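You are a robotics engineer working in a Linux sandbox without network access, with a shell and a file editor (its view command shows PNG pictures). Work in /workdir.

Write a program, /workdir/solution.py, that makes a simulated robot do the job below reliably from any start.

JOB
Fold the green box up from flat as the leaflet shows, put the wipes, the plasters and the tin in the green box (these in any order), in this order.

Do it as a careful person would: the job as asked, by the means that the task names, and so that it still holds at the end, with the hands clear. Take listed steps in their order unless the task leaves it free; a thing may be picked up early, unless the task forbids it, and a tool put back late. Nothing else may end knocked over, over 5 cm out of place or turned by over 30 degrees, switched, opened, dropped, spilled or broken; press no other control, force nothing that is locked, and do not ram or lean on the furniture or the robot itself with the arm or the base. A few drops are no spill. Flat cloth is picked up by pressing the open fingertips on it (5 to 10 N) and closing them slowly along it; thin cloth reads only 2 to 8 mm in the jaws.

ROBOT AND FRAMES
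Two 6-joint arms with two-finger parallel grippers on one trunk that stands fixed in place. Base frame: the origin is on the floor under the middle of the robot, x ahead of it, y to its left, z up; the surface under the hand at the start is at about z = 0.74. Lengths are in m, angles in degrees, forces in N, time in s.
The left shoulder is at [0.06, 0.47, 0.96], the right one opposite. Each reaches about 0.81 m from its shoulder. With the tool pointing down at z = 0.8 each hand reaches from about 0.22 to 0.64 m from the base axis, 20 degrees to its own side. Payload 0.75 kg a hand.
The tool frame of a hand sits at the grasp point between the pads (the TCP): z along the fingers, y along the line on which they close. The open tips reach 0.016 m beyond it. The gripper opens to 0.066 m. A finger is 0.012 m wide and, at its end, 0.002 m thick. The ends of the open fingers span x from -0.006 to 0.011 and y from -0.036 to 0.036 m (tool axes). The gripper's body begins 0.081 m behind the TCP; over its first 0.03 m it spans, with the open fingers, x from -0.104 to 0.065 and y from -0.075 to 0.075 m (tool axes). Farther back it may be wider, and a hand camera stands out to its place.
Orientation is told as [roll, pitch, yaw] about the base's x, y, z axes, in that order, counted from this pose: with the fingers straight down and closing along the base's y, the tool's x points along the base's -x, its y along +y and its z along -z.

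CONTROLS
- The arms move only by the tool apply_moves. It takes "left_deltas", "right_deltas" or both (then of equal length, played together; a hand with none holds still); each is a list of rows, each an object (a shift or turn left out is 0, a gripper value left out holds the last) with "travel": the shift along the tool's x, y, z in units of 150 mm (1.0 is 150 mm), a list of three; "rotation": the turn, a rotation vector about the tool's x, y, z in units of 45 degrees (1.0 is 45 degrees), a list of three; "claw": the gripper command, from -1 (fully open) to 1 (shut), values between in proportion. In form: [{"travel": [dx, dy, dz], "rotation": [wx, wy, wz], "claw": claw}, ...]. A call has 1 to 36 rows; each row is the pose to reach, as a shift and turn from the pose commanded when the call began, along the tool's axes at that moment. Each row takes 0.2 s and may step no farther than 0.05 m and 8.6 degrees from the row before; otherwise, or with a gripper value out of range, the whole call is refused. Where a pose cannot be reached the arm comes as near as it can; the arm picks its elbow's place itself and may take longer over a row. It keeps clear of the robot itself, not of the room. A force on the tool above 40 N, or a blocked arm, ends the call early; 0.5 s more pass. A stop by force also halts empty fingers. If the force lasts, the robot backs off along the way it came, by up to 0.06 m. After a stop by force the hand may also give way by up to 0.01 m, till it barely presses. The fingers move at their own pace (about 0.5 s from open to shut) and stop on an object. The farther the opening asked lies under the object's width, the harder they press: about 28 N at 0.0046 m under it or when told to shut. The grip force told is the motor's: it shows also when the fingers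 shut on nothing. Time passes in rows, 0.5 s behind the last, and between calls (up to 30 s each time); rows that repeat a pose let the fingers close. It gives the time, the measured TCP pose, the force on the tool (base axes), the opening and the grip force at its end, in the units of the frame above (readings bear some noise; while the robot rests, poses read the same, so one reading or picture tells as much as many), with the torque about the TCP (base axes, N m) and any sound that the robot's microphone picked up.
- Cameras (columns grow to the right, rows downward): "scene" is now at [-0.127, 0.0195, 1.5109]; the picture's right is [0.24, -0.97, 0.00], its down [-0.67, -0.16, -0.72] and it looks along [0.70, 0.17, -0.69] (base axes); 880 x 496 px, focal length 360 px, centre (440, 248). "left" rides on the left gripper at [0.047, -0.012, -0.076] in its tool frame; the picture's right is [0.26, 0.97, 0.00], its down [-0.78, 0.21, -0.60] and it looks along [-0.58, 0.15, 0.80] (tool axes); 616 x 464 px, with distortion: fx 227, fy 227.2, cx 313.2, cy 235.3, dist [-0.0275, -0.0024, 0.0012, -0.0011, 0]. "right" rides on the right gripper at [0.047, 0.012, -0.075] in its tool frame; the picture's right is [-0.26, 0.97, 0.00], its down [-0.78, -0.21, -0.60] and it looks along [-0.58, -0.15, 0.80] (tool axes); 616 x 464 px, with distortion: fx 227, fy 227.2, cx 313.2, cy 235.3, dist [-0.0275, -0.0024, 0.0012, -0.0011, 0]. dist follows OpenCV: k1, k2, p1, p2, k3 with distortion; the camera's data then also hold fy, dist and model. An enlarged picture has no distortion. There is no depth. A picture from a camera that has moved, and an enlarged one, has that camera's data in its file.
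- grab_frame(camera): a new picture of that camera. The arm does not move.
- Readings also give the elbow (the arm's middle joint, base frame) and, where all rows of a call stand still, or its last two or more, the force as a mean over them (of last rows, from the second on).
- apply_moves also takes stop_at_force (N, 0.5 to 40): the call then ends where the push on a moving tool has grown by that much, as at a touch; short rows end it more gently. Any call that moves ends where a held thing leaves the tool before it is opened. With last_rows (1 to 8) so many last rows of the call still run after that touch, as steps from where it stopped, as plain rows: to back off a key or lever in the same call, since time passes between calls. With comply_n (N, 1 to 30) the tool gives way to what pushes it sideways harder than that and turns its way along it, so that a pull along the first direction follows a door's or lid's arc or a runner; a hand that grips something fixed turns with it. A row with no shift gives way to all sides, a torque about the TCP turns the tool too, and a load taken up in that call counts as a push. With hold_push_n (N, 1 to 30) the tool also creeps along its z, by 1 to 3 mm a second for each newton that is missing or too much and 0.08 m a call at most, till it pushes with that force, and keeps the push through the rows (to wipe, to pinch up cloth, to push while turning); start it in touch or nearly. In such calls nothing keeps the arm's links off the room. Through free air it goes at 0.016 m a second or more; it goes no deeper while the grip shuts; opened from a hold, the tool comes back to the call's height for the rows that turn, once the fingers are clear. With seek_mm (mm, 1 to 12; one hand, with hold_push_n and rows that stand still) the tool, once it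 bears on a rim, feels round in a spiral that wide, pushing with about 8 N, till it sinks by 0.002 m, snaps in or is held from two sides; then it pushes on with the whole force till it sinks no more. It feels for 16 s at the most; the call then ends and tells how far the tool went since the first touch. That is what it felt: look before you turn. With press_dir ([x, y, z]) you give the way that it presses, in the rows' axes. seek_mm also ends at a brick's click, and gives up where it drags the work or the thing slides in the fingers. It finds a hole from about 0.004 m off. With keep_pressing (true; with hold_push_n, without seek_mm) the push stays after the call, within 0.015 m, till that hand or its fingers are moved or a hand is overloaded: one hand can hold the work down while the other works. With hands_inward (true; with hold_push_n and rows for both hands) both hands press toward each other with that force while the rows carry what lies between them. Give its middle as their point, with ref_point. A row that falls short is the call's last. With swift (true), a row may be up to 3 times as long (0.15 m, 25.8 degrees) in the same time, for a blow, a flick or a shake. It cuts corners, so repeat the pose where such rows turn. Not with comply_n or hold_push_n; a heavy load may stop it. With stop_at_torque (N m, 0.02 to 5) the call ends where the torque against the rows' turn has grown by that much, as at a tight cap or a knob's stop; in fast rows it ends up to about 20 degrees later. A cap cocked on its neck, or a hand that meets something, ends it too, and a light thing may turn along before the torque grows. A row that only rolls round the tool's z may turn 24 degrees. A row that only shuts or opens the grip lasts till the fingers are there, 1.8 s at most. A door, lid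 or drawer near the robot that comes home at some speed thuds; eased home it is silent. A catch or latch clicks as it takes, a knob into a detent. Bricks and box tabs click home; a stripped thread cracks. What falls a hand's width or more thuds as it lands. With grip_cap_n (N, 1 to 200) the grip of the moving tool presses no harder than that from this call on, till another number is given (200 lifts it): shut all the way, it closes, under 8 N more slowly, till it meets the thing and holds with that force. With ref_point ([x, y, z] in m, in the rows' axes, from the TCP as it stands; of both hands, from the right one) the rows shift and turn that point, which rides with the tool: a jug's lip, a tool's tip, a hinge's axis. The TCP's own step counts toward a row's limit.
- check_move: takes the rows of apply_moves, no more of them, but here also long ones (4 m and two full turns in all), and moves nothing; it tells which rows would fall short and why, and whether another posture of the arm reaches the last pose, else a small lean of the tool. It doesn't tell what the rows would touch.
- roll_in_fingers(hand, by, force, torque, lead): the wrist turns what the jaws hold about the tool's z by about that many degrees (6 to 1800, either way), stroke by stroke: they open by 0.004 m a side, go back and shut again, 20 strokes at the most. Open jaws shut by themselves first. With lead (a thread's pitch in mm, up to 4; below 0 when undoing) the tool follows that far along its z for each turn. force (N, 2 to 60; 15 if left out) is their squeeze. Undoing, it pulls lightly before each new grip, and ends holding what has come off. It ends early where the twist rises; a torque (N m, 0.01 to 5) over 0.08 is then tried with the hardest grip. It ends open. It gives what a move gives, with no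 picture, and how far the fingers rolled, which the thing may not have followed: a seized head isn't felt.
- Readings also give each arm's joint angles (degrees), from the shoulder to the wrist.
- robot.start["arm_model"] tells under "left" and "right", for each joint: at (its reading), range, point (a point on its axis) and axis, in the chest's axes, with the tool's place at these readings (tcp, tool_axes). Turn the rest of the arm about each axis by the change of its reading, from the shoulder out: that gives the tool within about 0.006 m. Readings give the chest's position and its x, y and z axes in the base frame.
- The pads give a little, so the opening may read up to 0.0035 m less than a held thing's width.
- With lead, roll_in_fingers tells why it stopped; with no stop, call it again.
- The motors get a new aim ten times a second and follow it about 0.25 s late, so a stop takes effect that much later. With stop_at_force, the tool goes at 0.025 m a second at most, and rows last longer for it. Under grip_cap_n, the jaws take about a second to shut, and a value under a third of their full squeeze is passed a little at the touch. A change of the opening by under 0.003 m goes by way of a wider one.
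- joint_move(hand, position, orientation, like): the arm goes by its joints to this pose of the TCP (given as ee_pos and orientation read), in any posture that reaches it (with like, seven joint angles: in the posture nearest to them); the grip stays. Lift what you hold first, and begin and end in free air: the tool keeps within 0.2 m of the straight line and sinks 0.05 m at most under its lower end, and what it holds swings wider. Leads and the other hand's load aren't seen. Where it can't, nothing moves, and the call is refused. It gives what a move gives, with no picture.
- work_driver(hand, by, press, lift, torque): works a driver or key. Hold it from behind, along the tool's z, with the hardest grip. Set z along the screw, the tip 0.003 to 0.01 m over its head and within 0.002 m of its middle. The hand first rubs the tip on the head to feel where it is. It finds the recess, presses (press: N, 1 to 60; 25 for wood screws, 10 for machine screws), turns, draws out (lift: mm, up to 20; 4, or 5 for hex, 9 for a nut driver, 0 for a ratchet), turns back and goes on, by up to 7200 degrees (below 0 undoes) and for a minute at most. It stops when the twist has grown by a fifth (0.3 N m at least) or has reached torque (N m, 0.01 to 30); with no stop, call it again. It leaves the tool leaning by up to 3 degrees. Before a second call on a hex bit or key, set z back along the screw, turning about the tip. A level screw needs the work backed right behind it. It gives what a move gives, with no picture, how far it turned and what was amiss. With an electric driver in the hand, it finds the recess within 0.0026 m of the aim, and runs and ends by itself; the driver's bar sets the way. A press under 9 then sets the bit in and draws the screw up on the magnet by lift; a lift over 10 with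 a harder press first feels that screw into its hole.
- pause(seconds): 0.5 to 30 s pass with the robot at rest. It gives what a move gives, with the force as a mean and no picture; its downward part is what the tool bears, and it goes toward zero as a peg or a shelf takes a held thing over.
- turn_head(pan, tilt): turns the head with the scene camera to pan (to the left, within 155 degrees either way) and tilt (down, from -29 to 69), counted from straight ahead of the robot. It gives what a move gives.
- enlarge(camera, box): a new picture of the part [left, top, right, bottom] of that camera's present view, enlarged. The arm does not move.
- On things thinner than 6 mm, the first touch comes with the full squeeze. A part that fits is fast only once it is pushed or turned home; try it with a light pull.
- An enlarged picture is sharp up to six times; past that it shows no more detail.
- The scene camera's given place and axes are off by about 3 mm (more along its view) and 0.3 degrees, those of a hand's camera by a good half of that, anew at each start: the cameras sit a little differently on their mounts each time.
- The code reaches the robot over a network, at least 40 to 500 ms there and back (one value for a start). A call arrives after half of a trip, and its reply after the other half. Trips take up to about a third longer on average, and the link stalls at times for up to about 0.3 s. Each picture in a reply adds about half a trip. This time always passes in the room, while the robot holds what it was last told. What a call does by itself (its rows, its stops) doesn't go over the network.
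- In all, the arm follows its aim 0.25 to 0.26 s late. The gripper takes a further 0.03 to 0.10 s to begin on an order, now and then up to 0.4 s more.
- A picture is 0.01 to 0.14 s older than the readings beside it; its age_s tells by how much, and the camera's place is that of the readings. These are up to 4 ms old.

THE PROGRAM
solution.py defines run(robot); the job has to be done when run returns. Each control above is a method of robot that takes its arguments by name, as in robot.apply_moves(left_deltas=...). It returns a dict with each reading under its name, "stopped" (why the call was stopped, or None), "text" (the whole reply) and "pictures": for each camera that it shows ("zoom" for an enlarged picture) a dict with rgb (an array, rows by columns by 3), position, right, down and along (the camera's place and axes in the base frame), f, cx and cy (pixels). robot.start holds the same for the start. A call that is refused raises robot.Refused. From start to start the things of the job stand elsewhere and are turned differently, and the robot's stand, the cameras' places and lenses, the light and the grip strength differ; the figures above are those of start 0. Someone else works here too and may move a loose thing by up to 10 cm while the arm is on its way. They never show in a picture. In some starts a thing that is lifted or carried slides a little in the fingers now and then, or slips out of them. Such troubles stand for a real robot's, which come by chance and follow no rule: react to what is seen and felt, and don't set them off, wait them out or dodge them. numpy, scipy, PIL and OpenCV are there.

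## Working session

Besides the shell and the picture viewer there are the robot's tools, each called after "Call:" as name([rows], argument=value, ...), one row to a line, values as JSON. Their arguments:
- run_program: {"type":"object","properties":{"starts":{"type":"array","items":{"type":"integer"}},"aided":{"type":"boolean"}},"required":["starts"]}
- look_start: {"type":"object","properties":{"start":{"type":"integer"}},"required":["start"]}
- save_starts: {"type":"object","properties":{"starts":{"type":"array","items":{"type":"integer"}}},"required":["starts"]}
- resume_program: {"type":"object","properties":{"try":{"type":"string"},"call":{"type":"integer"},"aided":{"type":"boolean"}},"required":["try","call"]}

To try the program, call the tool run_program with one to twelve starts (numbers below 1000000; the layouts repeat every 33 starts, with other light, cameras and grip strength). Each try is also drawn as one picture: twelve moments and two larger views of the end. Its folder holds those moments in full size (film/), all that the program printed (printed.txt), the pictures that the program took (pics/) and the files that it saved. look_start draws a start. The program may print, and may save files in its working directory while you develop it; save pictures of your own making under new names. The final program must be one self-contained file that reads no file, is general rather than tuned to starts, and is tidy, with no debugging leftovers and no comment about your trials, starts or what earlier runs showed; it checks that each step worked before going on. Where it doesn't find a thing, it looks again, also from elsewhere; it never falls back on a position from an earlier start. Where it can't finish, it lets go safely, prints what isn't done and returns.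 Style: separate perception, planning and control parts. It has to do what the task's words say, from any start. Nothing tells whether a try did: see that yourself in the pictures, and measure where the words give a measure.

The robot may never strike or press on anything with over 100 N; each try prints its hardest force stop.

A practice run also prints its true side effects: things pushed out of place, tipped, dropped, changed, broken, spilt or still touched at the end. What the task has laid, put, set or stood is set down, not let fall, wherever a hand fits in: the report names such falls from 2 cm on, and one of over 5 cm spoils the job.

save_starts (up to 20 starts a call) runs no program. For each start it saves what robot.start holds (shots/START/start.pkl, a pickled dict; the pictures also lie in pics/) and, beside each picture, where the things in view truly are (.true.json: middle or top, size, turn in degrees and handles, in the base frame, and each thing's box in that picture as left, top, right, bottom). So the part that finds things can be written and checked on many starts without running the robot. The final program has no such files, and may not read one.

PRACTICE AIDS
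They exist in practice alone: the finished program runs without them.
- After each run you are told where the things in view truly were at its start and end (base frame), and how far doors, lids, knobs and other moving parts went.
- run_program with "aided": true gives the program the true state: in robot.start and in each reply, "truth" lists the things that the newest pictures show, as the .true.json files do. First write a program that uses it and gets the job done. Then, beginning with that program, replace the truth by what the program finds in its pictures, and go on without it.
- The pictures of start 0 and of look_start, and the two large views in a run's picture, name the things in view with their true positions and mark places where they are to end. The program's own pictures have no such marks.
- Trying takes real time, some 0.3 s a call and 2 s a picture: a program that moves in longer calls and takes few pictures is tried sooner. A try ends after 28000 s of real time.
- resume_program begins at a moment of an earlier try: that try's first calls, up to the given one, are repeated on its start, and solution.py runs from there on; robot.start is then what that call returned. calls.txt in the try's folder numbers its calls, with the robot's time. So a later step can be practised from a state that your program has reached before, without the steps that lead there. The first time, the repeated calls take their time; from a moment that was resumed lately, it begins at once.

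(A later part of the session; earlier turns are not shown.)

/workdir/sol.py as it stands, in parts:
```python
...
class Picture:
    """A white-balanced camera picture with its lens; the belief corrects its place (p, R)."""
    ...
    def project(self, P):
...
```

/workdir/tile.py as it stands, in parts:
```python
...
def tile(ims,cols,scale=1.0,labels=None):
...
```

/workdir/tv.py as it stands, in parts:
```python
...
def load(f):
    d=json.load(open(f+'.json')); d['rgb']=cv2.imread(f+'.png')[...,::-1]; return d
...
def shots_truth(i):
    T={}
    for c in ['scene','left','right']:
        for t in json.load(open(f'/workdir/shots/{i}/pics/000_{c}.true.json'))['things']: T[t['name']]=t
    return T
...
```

```bash
cd /workdir; cat src/h_job.py; cat dv.py off.py ed.py build.py pr.sh tv.py
```

```text
# ---------------------------------------------------------------------------------------------
# JOB
# ---------------------------------------------------------------------------------------------

HEAD_VIEWS = ((10, 55), (-15, 60), (35, 55))
CALIBRATION_VIEWS = ((0, 0), (22, 55), (-22, -55), (0, 20))
SURE, UNSURE = 0.25, 0.6
ALL_PARTS = ("F", "B", *EARS, "L", "R")
PINCH_ROLLS = (-1.8, -1.2, -2.3)
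ATTEMPTS = {"pinch": 10, "raise": 5, "tuck": 6}


class Unfinished(Exception):
    """The job cannot be carried on."""


class Job:
    def __init__(self, robot):
        self.rig = Rig(robot)
        self.left, self.right = self.rig.arms["left"], self.rig.arms["right"]
        self.planner, self.calibrated, self.attempts, self.clicks = None, set(), Counter(), Counter()

    @property
    def box(self):
        return self.rig.belief.box

    @property
    def latched(self):
        """The ends whose two tabs have clicked, or which have been pressed home as often as makes sense."""
        return [end for end in "LR" if self.clicks[end] >= 2 or self.attempts[f"press {end}"] >= 3]

    def travel(self, arm, p, R, opening=None, floor=TRAVEL_Z, **options):
        """Takes a hand to a pose through free air, by way of its parking place if need be."""
        here, axes = arm.goal
        if np.linalg.norm(p - here) < 0.03 and np.linalg.norm(rotvec(axes.T @ R)) < 20:
            return arm.go(p, R, opening, **options)
        if here[2] < floor - 0.005:
            arm.rise(floor - here[2])
        high = p + Z * max(0, floor - p[2])
        path = arm.swing_path(high, R, floor)
        if self.planner and not self.planner.is_clear(arm.hand, [arm.wanted] + path):
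            arm.swing(arm.swing_path(PARK[arm.hand][0], arm.goal[1], floor), opening, **options)
            path = arm.swing_path(high, R, floor)
        arm.swing(path + ([arm.joints(q, R) for q in np.linspace(high, p, 9)] if high[2] > p[2] else []), opening, **options)

    def park(self, arm):
        if np.linalg.norm(arm.goal[0] - PARK[arm.hand][0]) > 0.03:
            arm.swing(arm.swing_path(*PARK[arm.hand], min(TRAVEL_Z, arm.goal[0][2])))

    def let_go(self):
        """Opens the jaws a little and lifts both hands clear."""
        for arm in self.rig.arms.values():
            try:
                if arm.width < 0.025:
                    arm.grip(0.03)
                elif arm.told("grip_force") > 3:
                    arm.grip(min(arm.width + 0.01, FULL_OPEN))
                if arm.goal[0][2] < TRAVEL_Z:
                    arm.back_off(0.03, loaded=True)
                    arm.rise(max(TRAVEL_Z - arm.goal[0][2], 0))
            except Interrupted:
                arm.take_over()

    def survey(self):
        """Parks the hands, finds the blank and maps the table."""
        for arm in self.rig.arms.values():
            arm.take_over(PARK[arm.hand][0])
            self.park(arm)
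        ahead = Box(np.r_[0.35, 0.0, 0, np.zeros(len(HINGES))])
        for pan, tilt in HEAD_VIEWS:
            self.rig.call("turn_head", pan=pan, tilt=tilt)
            spot = search_box(ahead, self.rig.picture("scene"), np.arange(-90, 90, 4), 0.6)
            belief = self.rig.belief.copy()
            belief.assume(np.arange(15), ahead.moved(spot).state, [0.01, 0.01, 3] + [1] * len(HINGES))
            sighting = sight_box(belief, [self.rig.close_up(belief.box.p, 100)])
            if sighting.doubt < UNSURE:
                self.rig.belief = sighting.belief
                self.planner = Planner(self.rig, TableMap(self.rig.overview, self.box))
                return
        raise Unfinished("the flat box was not found")

    def sight(self, prior, arms, changed=(), reaches=(16, 10, 6, 4, 3)):
        """Fits a belief to new pictures from the scene camera and from these hands' cameras."""
        prior = prior.copy()
        prior.loosen(BOX, [0.0005, 0.0005, 0.2] + [0.3] * len(HINGES))
        for end in self.latched:
            prior.expect(0.5, **locked_angles(end))
        for arm in arms:
            prior.loosen(ARM[arm.hand], ARM_DRIFT)
        pics = [self.rig.close_up(prior.box.p + Z * 0.03)] + [self.rig.picture(arm.hand) for arm in arms]
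        return sight_box(prior, pics, [part for part in changed if part[0] not in self.latched], reaches)

    def observe(self, arms, changed=(), **options):
        """Updates the belief from where the hands are; tells whether the box showed well enough for that."""
        sighting = self.sight(self.rig.belief, arms, changed, **options)
        unmoved = np.abs((sighting.box.state - self.box.state)[:3] / [0.003, 0.003, 1.5]).max() < 1
        if seen := sighting.doubt < (UNSURE if unmoved else SURE):
            self.rig.belief = sighting.belief
        return seen

    def look(self, arms, changed=()):
        if not self.observe(arms, changed):
            self.look_again(changed)

    def look_again(self, changed=()):
        """Takes the hands out of the way and searches for the box, from one view after another."""
        self.let_go()
        self.park(self.right)
        for attempt, (pan, tilt) in enumerate(HEAD_VIEWS):
            self.park(self.left)
            self.rig.call("turn_head", pan=pan, tilt=tilt)
            prior = self.rig.belief.copy()
            spot = search_box(self.box, self.rig.picture("scene"), np.arange(-60, 61, 3), 0.3)
            prior.assume(np.arange(3), spot, [0.01, 0.01, 3])
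            prior.loosen(slice(3, 15), [3] * len(HINGES))
            parts = ALL_PARTS if attempt else changed
            sighting = self.sight(prior, [], parts)
            view = self.planner.view_pose("left", sighting.box.p)
            if view and sighting.doubt < 1:
                self.travel(self.left, *view, FULL_OPEN)
                sighting = self.sight(sighting.belief, [self.left], parts)
            if sighting.doubt < (SURE, 0.4, UNSURE)[attempt]:
                self.rig.belief = sighting.belief
                return
        raise Unfinished("the box cannot be made out")

    def calibrate(self, arm):
        """Looks at the box from several sides, which shows how the arm's readings err."""
        if arm.hand in self.calibrated:
            return
        self.count(f"calibrating the {arm.hand} arm", 3)
        self.park(self.right if arm is self.left else self.left)
        seen = 0
        for roll, spin in CALIBRATION_VIEWS:
            view = self.planner.view_pose(arm.hand, self.box.p, roll, spin)
            if view:
                self.travel(arm, *view, FULL_OPEN)
                sighting = self.sight(self.rig.belief, [arm], reaches=(40, 40, 25, 12, 8, 4, 3)[2 * (seen > 1):])
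                if sighting.doubt < SURE:
                    self.rig.belief, seen = sighting.belief, seen + 1
        if seen < 2:
            raise Interrupted(f"the {arm.hand} camera does not show the box")
        self.calibrated.add(arm.hand)

    def get_ready(self, ways):
        """Brings the hands to where their ways begin and makes sure that the box is still in place."""
        before, arms = self.box, [self.rig.arms[way.hand] for way in ways]
        for arm in arms:
            self.calibrate(arm)
        if self.right not in arms:
            self.park(self.right)
        for arm, way in zip(arms, ways):
            self.travel(arm, *way.start(before))
        self.look(arms)
        at_start = all(np.linalg.norm(arm.goal[0] - way.start(self.box)[0]) < 0.015 for arm, way in zip(arms, ways))
        return at_start and abs(self.box.yaw - before.yaw) < 5

    def expect_change(self, spot=None, **angles):
        belief = self.rig.belief
        belief.assume(np.arange(3), self.box.state[:3] if spot is None else spot, [0.01, 0.01, 5])
        belief.loosen(slice(3, 15), [2] * len(HINGES))
        belief.expect(6, **angles)

    def move_box(self, way, path):
        if not self.get_ready([way]):
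            return
        path = path + np.outer(np.linspace(1, 0, len(path)), self.box.state[:3] - path[0])
        (slide_box if "wall" in way.options else drag_box)(self.left, self.box, path, **way.options)
        self.expect_change(path[-1])
        self.look([self.left])

    def fold(self, step, way):
        if self.get_ready([way]):
            options = dict(way.options)
            if step.kind == "pinch":
                options["roll"] = PINCH_ROLLS[(self.attempts[step.name] - 1) % 3] if self.box.angle[step.part] < 8 else 0
            FOLDS[step.kind](self.left, self.box, step.part, **options)
            self.expect_change(**step.result)
            self.look([self.left], [step.part])

    def tuck(self, step, ways):
        """Locks one end with the left hand while the right hand holds the other end."""
        if not self.get_ready(ways):
            return
        end, held, arms = step.part, other(step.part), [self.left, self.right]
        if is_locked(self.box, held):
            hold_end(self.right, self.box, held, **ways[1].options)
            lift_flap(self.left, self.box, end)
        else:
            along = hold_ears(self.right, self.box, held, **ways[1].options)
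            lift_flap(self.left, self.box, end)
            draw_walls_up(self.right, self.box, held, along=along, **ways[1].options)
        self.expect_change(F=87, B=87, **{end + "o": 84, end + "t": 6, end + "i": 6, end + "F": 88, end + "B": 88})
        for correction in range(3):
            if not self.observe(arms) or self.box.angle[end + "o"] < 70:
                raise Interrupted("the end flap has not come up")
            if min(self.box.angle["F"], self.box.angle["B"]) > 86.5 or correction == 2 or is_locked(self.box, held):
                break
            level_walls(self.right, self.box)
            self.expect_change()
        push_flap_over(self.left, self.box, end)
        roll_flap(self.left, self.box, end)
        self.right.back_off(0.07)
        self.expect_change(**step.result)
        self.look(arms, [end])

    def count(self, name, limit):
        self.attempts[name] += 1
        if self.attempts[name] > limit:
            raise Unfinished(f"gave up on: {name}")

    def next_fold(self, groups):
        """Does one of the folds that are due, or moves the box to where it can be done."""
        rated = [(step, *self.planner.best_ways(step, self.box)) for step in groups[0]]
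        step, ways, margin = max(rated, key=lambda option: option[2])
        if margin < ENOUGH:
            way, path, better = self.planner.relocation(self.box, [later for group in groups for later in group])
            if better > margin + 0.006 and len(path) > 1:
                self.count(f"moving the box to {step.name}", 5)
                return self.move_box(way, path)
            if margin < -0.005:
                raise Unfinished(f"no place found to {step.name}")
        self.count(step.name, ATTEMPTS.get(step.kind, 4))
        clicks = self.rig.clicks
        try:
            self.tuck(step, ways) if step.kind == "tuck" else self.fold(step, ways[0])
        finally:
            self.clicks[step.part] += self.rig.clicks - clicks

    def fold_box(self):
        while groups := folds_to_do(self.box, self.latched):
            try:
                self.calibrate(self.left)
                self.next_fold(groups)
            except Interrupted as reason:
                print("Step interrupted:", reason)
                self.expect_change()
                self.look_again(ALL_PARTS)

    def run(self):
        try:
            self.survey()
            self.fold_box()
        except (Unfinished, Interrupted) as reason:
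            print("Not finished:", reason)
            self.let_go()


def run(robot):
    Job(robot).run()
"""dev harness for sol.py: logs against truth, saves looks, resume"""
import os,sys,pickle,traceback,time,glob
import sol
from sol import *
from tv import true_box,SHORT,draw
from tile import tile
class Spy:
    def __init__(s,robot):
        s.robot=robot; s.start=robot.start; s.Refused=robot.Refused; s.T={}; s.calls=0; s.time=0; s.seen=[]; s.note(robot.start); s.raw=[]; s.job=None; s.trace=False
    def note(s,o):
        if o.get('truth') is not None: s.seen=[t['name'] for t in o.get('truth',[])]
        for t in o.get('truth',[]): s.T[t['name']]=t
    def __getattr__(s,name):
        f=getattr(s.robot,name)
        def call(**kw):
            try: o=f(**kw)
            except s.Refused as e: s.calls+=1; print('  !! refused',s.calls,str(e)[:200]); raise
            s.calls+=1; s.note(o)
            if 'left_ee_pos' in o:
                s.time=o['time']
                e=[(k,v) for k,v in o.items() if not k.startswith(('left','right','chest','head','stops so')) and k not in('text','time','stopped','truth','pictures')]
                if e: print('  !!',s.calls,str(e)[:170])
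                if s.trace and name=='apply_moves':
                    h='left' if 'left_deltas' in kw else 'right'
                    print('     .',s.calls,h[0],'w%.1f g%.0f'%(o[h+'_gripper_width']*1000,o[h+'_grip_force']),'F',o[h+'_wrist_force'],s.angles())
            return o
        return call
    def angles(s):
        if 'green box' not in s.T: return ''
        b=true_box(s.T); t=s.T['green box']
        return '(%.0f,%.0f,%d%s) '%(b.p[0]*1000,b.p[1]*1000,b.yaw,' T%d'%t['tilt'] if t['tilt']>1 else '')+' '.join('%s%.0f%s'%(k,v,'' if 'green box '+LONG[k] in s.seen else '?') for k,v in b.angle.items() if abs(v)>3)
LONG={v:k for k,v in SHORT.items()}
def errors(box,T):
    if 'green box' not in T: return ''
    t=true_box(T); x=t.state.copy()
    if abs(wrap(box.yaw-x[2]))>90:
        sw=str.maketrans('FBLR','BFRL'); x=np.r_[x[:2],x[2]+180,[t.angle[h.translate(sw)] for h in HINGES]]
    e=box.state-x; a=dict(zip(HINGES,e[3:]))
    for m in 'LR': a[m+'i']+=a.pop(m+'t')
    return 'err %.1f %.1f %.1f '%(e[0]*1000,e[1]*1000,wrap(e[2]))+' '.join('%s%+.0f'%(k,v) for k,v in a.items() if abs(v)>2.5)
def shape(box): return '(%.0f,%.0f,%.0f) '%(box.p[0]*1000,box.p[1]*1000,box.yaw)+' '.join('%s%.0f'%(k,v) for k,v in box.angle.items() if abs(v)>3)
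def save(job):
    spy=job.rig.robot; os.makedirs('st',exist_ok=True); g=job.rig
    d=dict(belief=g.belief,arms={h:{k:v for k,v in a.__dict__.items() if k!='rig'} for h,a in g.arms.items()},readings={k:v for k,v in g.readings.items() if k!='pictures'},T=spy.T,table=job.planner and job.planner.table,
           job={k:v for k,v in job.__dict__.items() if k not in('rig','left','right','planner')})
    pickle.dump(d,open('st/%d.pkl'%spy.calls,'wb'))
def wrapf(owner,name,before=None,after=None):
    f=getattr(owner,name)
    def g(*a,**k):
        if before: before(*a,**k)
        r=f(*a,**k)
        if after: after(r,*a,**k)
        return r
    setattr(owner,name,g)
def make(robot,run=None,call=None,trace=()):
    spy=Spy(robot); job=Job(spy); os.makedirs('looks',exist_ok=True); last={}
    init=Picture.__init__
    def pinit(self,data,source,reading=None): init(self,data,source,reading); self.data=data
    Picture.__init__=pinit
    def sighted(r,prior,pics,changed=(),reaches=None):
        print('   see',spy.calls,'%s'%''.join(p.source[0] for p in pics),'s%.0f d%.2f'%(r.score,r.doubt),*r.wrong,errors(r.box,spy.T))
        pickle.dump(dict(prior=prior,T=spy.T,changed=changed,reaches=reaches,post=r.belief,pics=[({k:(cv2.imencode('.png',v)[1] if k=='rgb' else v) for k,v in p.data.items()},p.source,p.reading) for p in pics]),open('looks/%d.pkl'%spy.calls,'wb'))
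    wrapf(sol,'sight_box',after=sighted)
    def head(kind,txt):
        spy.trace=kind in trace; print(last.get('at',spy.calls),'t%.0f'%spy.time,kind,txt,'|',spy.angles(),flush=True)
    def at(j,*a): last['at']=spy.calls; save(j)
    wrapf(Job,'next_fold',before=at)
    wrapf(Job,'fold',before=lambda j,s,w:head(s.kind,'%s %s'%(s.part,w.options or '')))
    wrapf(Job,'tuck',before=lambda j,s,w:head(s.kind,'%s %s'%(s.part,w[1].options)))
    wrapf(Job,'move_box',before=lambda j,w,p:head('move','%s -> %s'%(w.options,np.round(p[-1]*[1000,1000,1]))))
    wrapf(Job,'calibrate',after=lambda r,j,a:None if last.get(a.hand) else (last.update({a.hand:1}),print('  calib',a.hand,np.round(j.rig.belief.x[ARM[a.hand]]*([1]*6+[1000]*3+[1]*3),1))))
    if hasattr(Job,'next_transfer'): wrapf(Job,'next_transfer',before=at)
    job.head=head
    if run:
        d=pickle.load(open('/workdir/runs/%s/st/%d.pkl'%(run,call),'rb')); spy.calls=call; g=job.rig
        g.belief=d['belief']; g.readings=d['readings']; spy.T=d['T']; job.__dict__.update(d['job']); job.planner=Planner(g,d['table']); last.update(left=1)
        for h,a in d['arms'].items(): g.arms[h].__dict__.update(a)
        g.picture('scene'); job.survey=lambda:None
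    Job.head=staticmethod(head); del job.head
    return spy,job
def main(robot,run=None,call=None,trace=(),only=None):
    spy,job=make(robot,run,call,trace)
    if run: del job.survey; Job.survey=lambda s:None
    try: only(job) if only else job.run()
    except Exception: traceback.print_exc(file=sys.stdout)
    save(job); print('END',spy.calls,'t%.0f'%spy.time,spy.angles(),flush=True)
    for k in range(12): print()
"""offline job from a saved state"""
import pickle
from sol import *
class Fake:
    class Refused(Exception): pass
    def __init__(s,r): s.start=r
    def __getattr__(s,n): return lambda **k:dict(s.start,stopped=None)
def load(run,call):
    d=pickle.load(open('/workdir/runs/%s/st/%d.pkl'%(run,call),'rb')); job=Job(Fake(d['readings'])); g=job.rig
    g.belief=d['belief']; job.__dict__.update(d['job']); job.planner=Planner(g,d['table'])
    for h,a in d['arms'].items(): g.arms[h].__dict__.update(a)
    return job
def sub(f,a,b,n=1):
    f='/workdir/'+f; s=open(f).read(); assert s.count(a)>=1,(f,a); open(f,'w').write(s.replace(a,b,n))
def fn(f,start,new,end=None):
    """replace from `start` up to the next def at the same indent (or `end`)"""
    import re
    f='/workdir/'+f; s=open(f).read(); i=s.index(start); ind=len(start)-len(start.lstrip())
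    if end: j=s.index(end,i+1)
    else:
        m=re.compile(r'\n\n+(?= {0,%d}\S)'%ind).search(s,i)
        j=m.start()+1 if m else len(s)
    open(f,'w').write(s[:i]+new+s[j:])
import glob,sys
code=''.join(open(f).read() for f in sorted(glob.glob('/workdir/src/[a-z]_*.py')))
open('/workdir/sol.py','w').write(code)
if 'final' in sys.argv: open('/workdir/solution.py','w').write(code)
#!/bin/bash
d=$(ls -d /workdir/runs/* | tail -1); cut -c1-${1:-220} $d/printed.txt | head -${2:-1000}
"""dev helpers for offline vision tests"""
import json,pickle,time
from sol import *
from tile import tile
np.set_printoptions(precision=2,suppress=True,linewidth=200,legacy='1.25')
SHORT={'front wall':'F','back wall':'B','left front ear':'LF','right front ear':'RF','left back ear':'LB','right back ear':'RB','left outer wall':'Lo','left wall top':'Lt','left inner wall':'Li','right outer wall':'Ro','right wall top':'Rt','right inner wall':'Ri'}
def true_box(T):
    t=T['green box']; x=np.r_[t['centre'][:2],t['yaw'],np.zeros(12)]
    for k,v in SHORT.items():
        if 'green box '+k in T: x[3+HINGES.index(v)]=T['green box '+k]['now']
    return Box(x)
def load(f):
    d=json.load(open(f+'.json')); d['rgb']=cv2.imread(f+'.png')[...,::-1]; return d
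def draw(pic,box,tol=3):
    im=np.ascontiguousarray(np.clip(pic.colour[...,::-1]*210,0,255).astype('u1'))
    _,_,uv,nr,al=visible_edges(box,pic)
    if len(uv):
        d,ok,cov=find_edges(pic,uv,nr,al,tol)
        for u,o,c in zip(uv,ok,cov): cv2.circle(im,tuple(np.round(u).astype(int)),1,(255,0,255) if o else (255,255,0) if c else (0,0,255),-1)
    return im[16:480,132:748] if im.shape[1]>700 else im
def shots_truth(i):
    T={}
    for c in ['scene','left','right']:
        for t in json.load(open(f'/workdir/shots/{i}/pics/000_{c}.true.json'))['things']: T[t['name']]=t
    return T
def shots_start(i): return pickle.load(open(f'/workdir/shots/{i}/start.pkl','rb'))
```

View /workdir/start0/pics/000_scene.png

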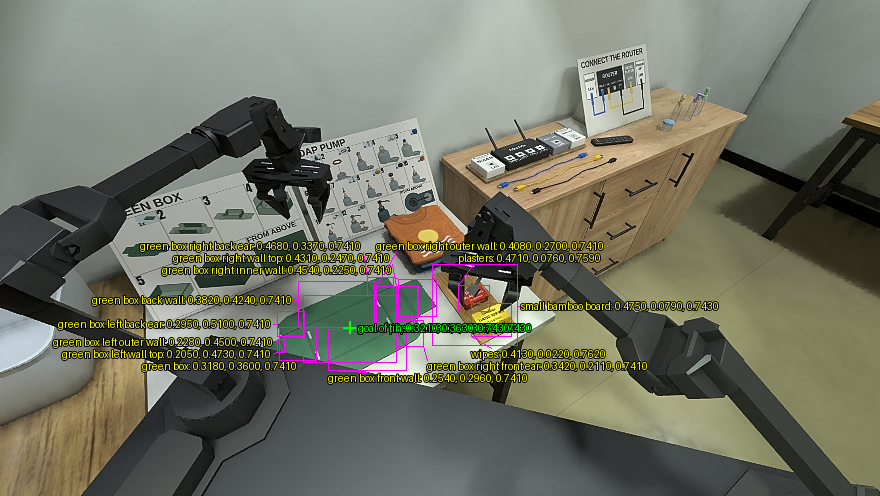

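```bash
cd /workdir; cat > /tmp/g.py <<'E'
from tv import *
for i in range(33):
    T=shots_truth(i)
    s=''
    for n in ('wipes','plasters','tin'):
        t=T.get(n)
        s+=' %s %s y%s'%(n[0],np.round(np.array(t['centre'])*1000).astype(int),t.get('yaw')) if t else ' %s ?'%n[0]
    b=T['green box']; print(i,np.round(np.array(b['centre'][:2])*1000).astype(int),b['yaw'],s)
print(T['wipes'],T['tin'],T.keys())
E
PYTHONPATH=. python3 /tmp/g.py; cat tile.py lk.py; ls runs | tail -20
```

```text
import sys,cv2,numpy as np
def tile(ims,cols,scale=1.0,labels=None):
    out=[]
    for i,im in enumerate(ims):
        im=cv2.resize(im,None,fx=scale,fy=scale,interpolation=cv2.INTER_AREA) if scale!=1 else im.copy()
        if labels: cv2.putText(im,str(labels[i]),(5,20),0,0.6,(0,255,255),2)
        out.append(im)
    h=max(i.shape[0] for i in out); w=max(i.shape[1] for i in out)
    rows=(len(out)+cols-1)//cols
    T=np.zeros((rows*h,cols*w,3),np.uint8)
    for i,im in enumerate(out):
        r,c=divmod(i,cols); T[r*h:r*h+im.shape[0],c*w:c*w+im.shape[1]]=im
    return T
if __name__=='__main__':
    out,cols,scale=sys.argv[1],int(sys.argv[2]),float(sys.argv[3])
    fs=sys.argv[4:]
    cv2.imwrite(out,tile([cv2.imread(f) for f in fs],cols,scale,[f.split('/')[-1][:-4] if 'shots' not in f else f.split('/')[1] for f in fs]))
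"""replay saved looks: lk.py show run call... | lk.py all run..."""
from dv import *
def load_look(f):
    d=pickle.load(open(f,'rb')); pics=[]
    for data,src,rd in d['pics']:
        data=dict(data,rgb=cv2.imdecode(data['rgb'],1)); p=Picture(data,src,rd); p.data=data; pics.append(p)
    return d,pics
def rdir(r): return glob.glob('/workdir/runs/%s*'%r)[0]
if __name__=='__main__':
  if sys.argv[1]=='show':
    ims=[];labs=[]
    for a in sys.argv[2:]:
        r,c=a.split(':'); d,pics=load_look(rdir(r)+'/looks/%s.pkl'%c); s=sight_box(d['prior'],pics,d['changed'],d['reaches'] or (16,10,6,4,3))
        print(a,'s%.0f d%.2f'%(s.score,s.doubt),s.wrong,errors(s.box,d['T']))
        for p in pics: s.belief.locate(p); ims.append(draw(p,s.box)); labs.append(a)
    cv2.imwrite('v/a.png',tile(ims,4 if len(ims)>4 else 2,0.75 if len(ims)>4 else 1,labs))
  else:
    for r in sys.argv[2:]:
        out=[]
        for f in sorted(glob.glob(rdir(r)+'/looks/*.pkl'),key=lambda f:int(os.path.basename(f)[:-4])):
            d,pics=load_look(f); pr=d['prior']; t=true_box(d['T']); 
            if abs(wrap(pr.x[2]-t.yaw))>90:
                sw=str.maketrans('FBLR','BFRL'); t=Box(np.r_[t.state[:2],t.yaw+180,[t.angle[h.translate(sw)] for h in HINGES]])
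            for k,h in enumerate(HINGES):
                if abs(pr.x[3+k]-t.angle[h])>12 and h not in d['changed'] and h[0] not in d['changed']: pr.x[3+k]=t.angle[h]
            s=sight_box(pr,pics,d['changed'],d['reaches'] or (16,10,6,4,3)); e=errors(s.box,d['T']).split()[4:]
            out.append('%s:%.2f%s'%(os.path.basename(f)[:-4],s.doubt,'['+' '.join(e)+']' if e else ''))
        print(r,' '.join(out))
051_start6
052_start6
053_start6
054_start6
055_start6
056_start9
057_start9
058_start9
059_start9
060_start0
060_start14
060_start20
060_start6
061_start0
061_start14
061_start20
062_start0
062_start14
063_start0
063_start14Traceback (most recent call last):
  File "/tmp/g.py", line 1, in <module>
    from tv import *
  File "/workdir/tv.py", line 3, in <module>
    from sol import *
  File "/workdir/sol.py", line 15, in <module>
    import cv2
ModuleNotFoundError: No module named 'cv2'
```

```bash
cd /workdir; cp /tmp/g.py g1.py; python3 g1.py; rm g1.py; nproc; free -g | head -2
```

```text
0 [318 360] -45.0  w [413  22 762] y-51.0 p [471  76 759] y-48.0 t [530 130 761] y-47.0
1 [261 209] -53.0  w [376 -88 762] y-48.0 p [432 -31 759] y-45.0 t [489  26 761] y-45.0
2 [281 187] -63.0  w [522 -15 762] y139.0 p [474 -79 759] y143.0 t [ 426 -143  761] y143.0
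3 [263 208] -67.0  w [457 -91 762] y-46.0 p [511 -32 759] y-43.0 t [565  27 761] y-42.0
4 [316 185] -75.0  w [ 420 -117  762] y-45.0 p [474 -57 759] y-42.0 t [527   3 761] y-42.0
5 [307 175] -82.0  w [439 -76 762] y-51.0 p [498 -22 759] y-48.0 t [557  32 761] y-48.0
6 [510  50] -92.0  w [ 353 -259  762] y-96.0 p [ 433 -262  759] y-93.0 t [ 513 -266  761] y-92.0
7 [375  41] -65.0  w [ 259 -303  762] y-85.0 p [ 339 -292  759] y-82.0 t [ 418 -280  761] y-82.0
8 [286 255] -63.0  w [436 -78 762] y-53.0 p [497 -26 759] y-50.0 t [558  25 761] y-50.0
9 [352 179] -60.0  w [ 447 -154  762] y-46.0 p [501 -95 759] y-42.0 t [555 -36 761] y-42.0
10 [378 -51] -125.0  w [ 214 -338  762] y-89.0 p [ 294 -331  759] y-86.0 t [ 374 -325  761] y-85.0
11 [269 182] -65.0  w [431 -63 762] y-61.0 p [499 -21 759] y-58.0 t [566  22 761] y-58.0
12 [311 237] -68.0  w [480 -43 762] y-46.0 p [534  16 759] y-43.0 t [588  75 761] y-42.0
13 [319 101] -13.0  w [ 473 -180  762] y-43.0 p [ 523 -118  759] y-39.0 t [574 -56 761] y-39.0
14 [303 196] -57.0  w [599 -86 762] y126.0 p [ 537 -137  759] y129.0 t [ 475 -188  761] y130.0
15 [458 102] -83.0  w [ 410 -241  762] y-96.0 p [ 490 -244  759] y-92.0 t [ 570 -248  761] y-92.0
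16 [296 216] -21.0  w [427 -72 762] y-44.0 p [480 -11 759] y-41.0 t [532  50 761] y-41.0
17 [274 273] -59.0  w [437  -4 762] y-48.0 p [493  52 759] y-45.0 t [550 109 761] y-45.0
18 [299 182] -81.0  w [430 -78 762] y-51.0 p [489 -24 759] y-48.0 t [548  30 761] y-47.0
19 [329 167] -80.0  w [ 453 -155  762] y-56.0 p [ 516 -107  759] y-53.0 t [580 -59 761] y-53.0
20 [281 180] -8.0  w [438 -88 762] y-49.0 p [495 -31 759] y-45.0 t [551  25 761] y-45.0
21 [340 219] -77.0  w [464 -96 762] y-52.0 p [524 -43 759] y-49.0 t [584   9 761] y-49.0
22 [297 245] -31.0  w [471 -99 762] y-47.0 p [526 -42 759] y-44.0 t [582  16 761] y-44.0
23 [321 165] -71.0  w [ 454 -176  762] y-47.0 p [ 510 -118  759] y-44.0 t [565 -60 761] y-44.0
24 [303 175] -72.0  w [ 453 -158  762] y-54.0 p [ 515 -107  759] y-51.0 t [577 -57 761] y-51.0
25 [339 281] -53.0  w [507 -59 762] y-50.0 p [565  -4 759] y-46.0 t [622  51 761] y-46.0
26 [272  66] -33.0  w [ 451 -155  762] y-53.0 p [ 512 -103  759] y-50.0 t [573 -51 761] y-50.0
27 [313 228] -29.0  w [420 -64 762] y-52.0 p [480 -11 759] y-49.0 t [540  42 761] y-48.0
28 [309 104] -64.0  w [ 456 -154  762] y-47.0 p [511 -95 759] y-44.0 t [565 -37 761] y-43.0
29 [346 206] -21.0  w [563  17 762] y129.0 p [504 -37 759] y133.0 t [445 -92 761] y133.0
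30 [297 153] -39.0  w [ 464 -169  762] y-46.0 p [ 518 -109  759] y-42.0 t [572 -50 761] y-42.0
31 [274 317] -59.0  w [407  23 762] y-44.0 p [459  84 759] y-41.0 t [511 144 761] y-41.0
32 [267 181] -26.0  w [451 -91 762] y-46.0 p [506 -32 759] y-43.0 t [560  27 761] y-43.0
{'name': 'wipes', 'centre': [0.451, -0.091, 0.762], 'size': [0.086, 0.046, 0.03], 'yaw': -46.0, 'tilt': 0, 'foot_top_z': [0.747, 0.777], 'box': [294, 148, 353, 217]} {'name': 'tin', 'centre': [0.56, 0.027, 0.761], 'size': [0.05, 0.05, 0.028], 'yaw': -43.0, 'tilt': 0, 'foot_top_z': [0.747, 0.775], 'box': [388, 213, 415, 244]} dict_keys(['green box', 'wipes', 'green box inside', 'plasters', 'tin', 'green box right front ear', 'small bamboo board', 'green box right inner wall', 'green box right wall top', 'green box right outer wall', 'green box front wall', 'green box right back ear', 'green box back wall', 'box leaflet', 'orange t-shirt', 'soap pump leaflet'])
2
               total        used        free      shared  buff/cache   available
Mem:               3           0           3           0           0           3
```

```bash
cd /workdir; cat > g1.py <<'E'
from tv import *
ims=[];labs=[]
for i in (1,2,5,7,9,12,14,19,23,27,29,32):
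    for cam in ('right',):
        pic=Picture(load(f'shots/{i}/pics/000_{cam}'),cam); T=shots_truth(i)
        uv=pic.project(np.array(T['plasters']['centre'])); im=cv2.imread(f'shots/{i}/pics/000_{cam}.png')
        u,v=np.clip(uv,[120,90],[616-120,464-90]).astype(int)
        ims.append(cv2.resize(im[v-90:v+90,u-120:u+120],None,fx=1.6,fy=1.6,interpolation=cv2.INTER_CUBIC)); labs.append(i)
cv2.imwrite('v/a.png',tile(ims,4,1,labs))
E
python3 g1.py
```

```text
(no output)
```

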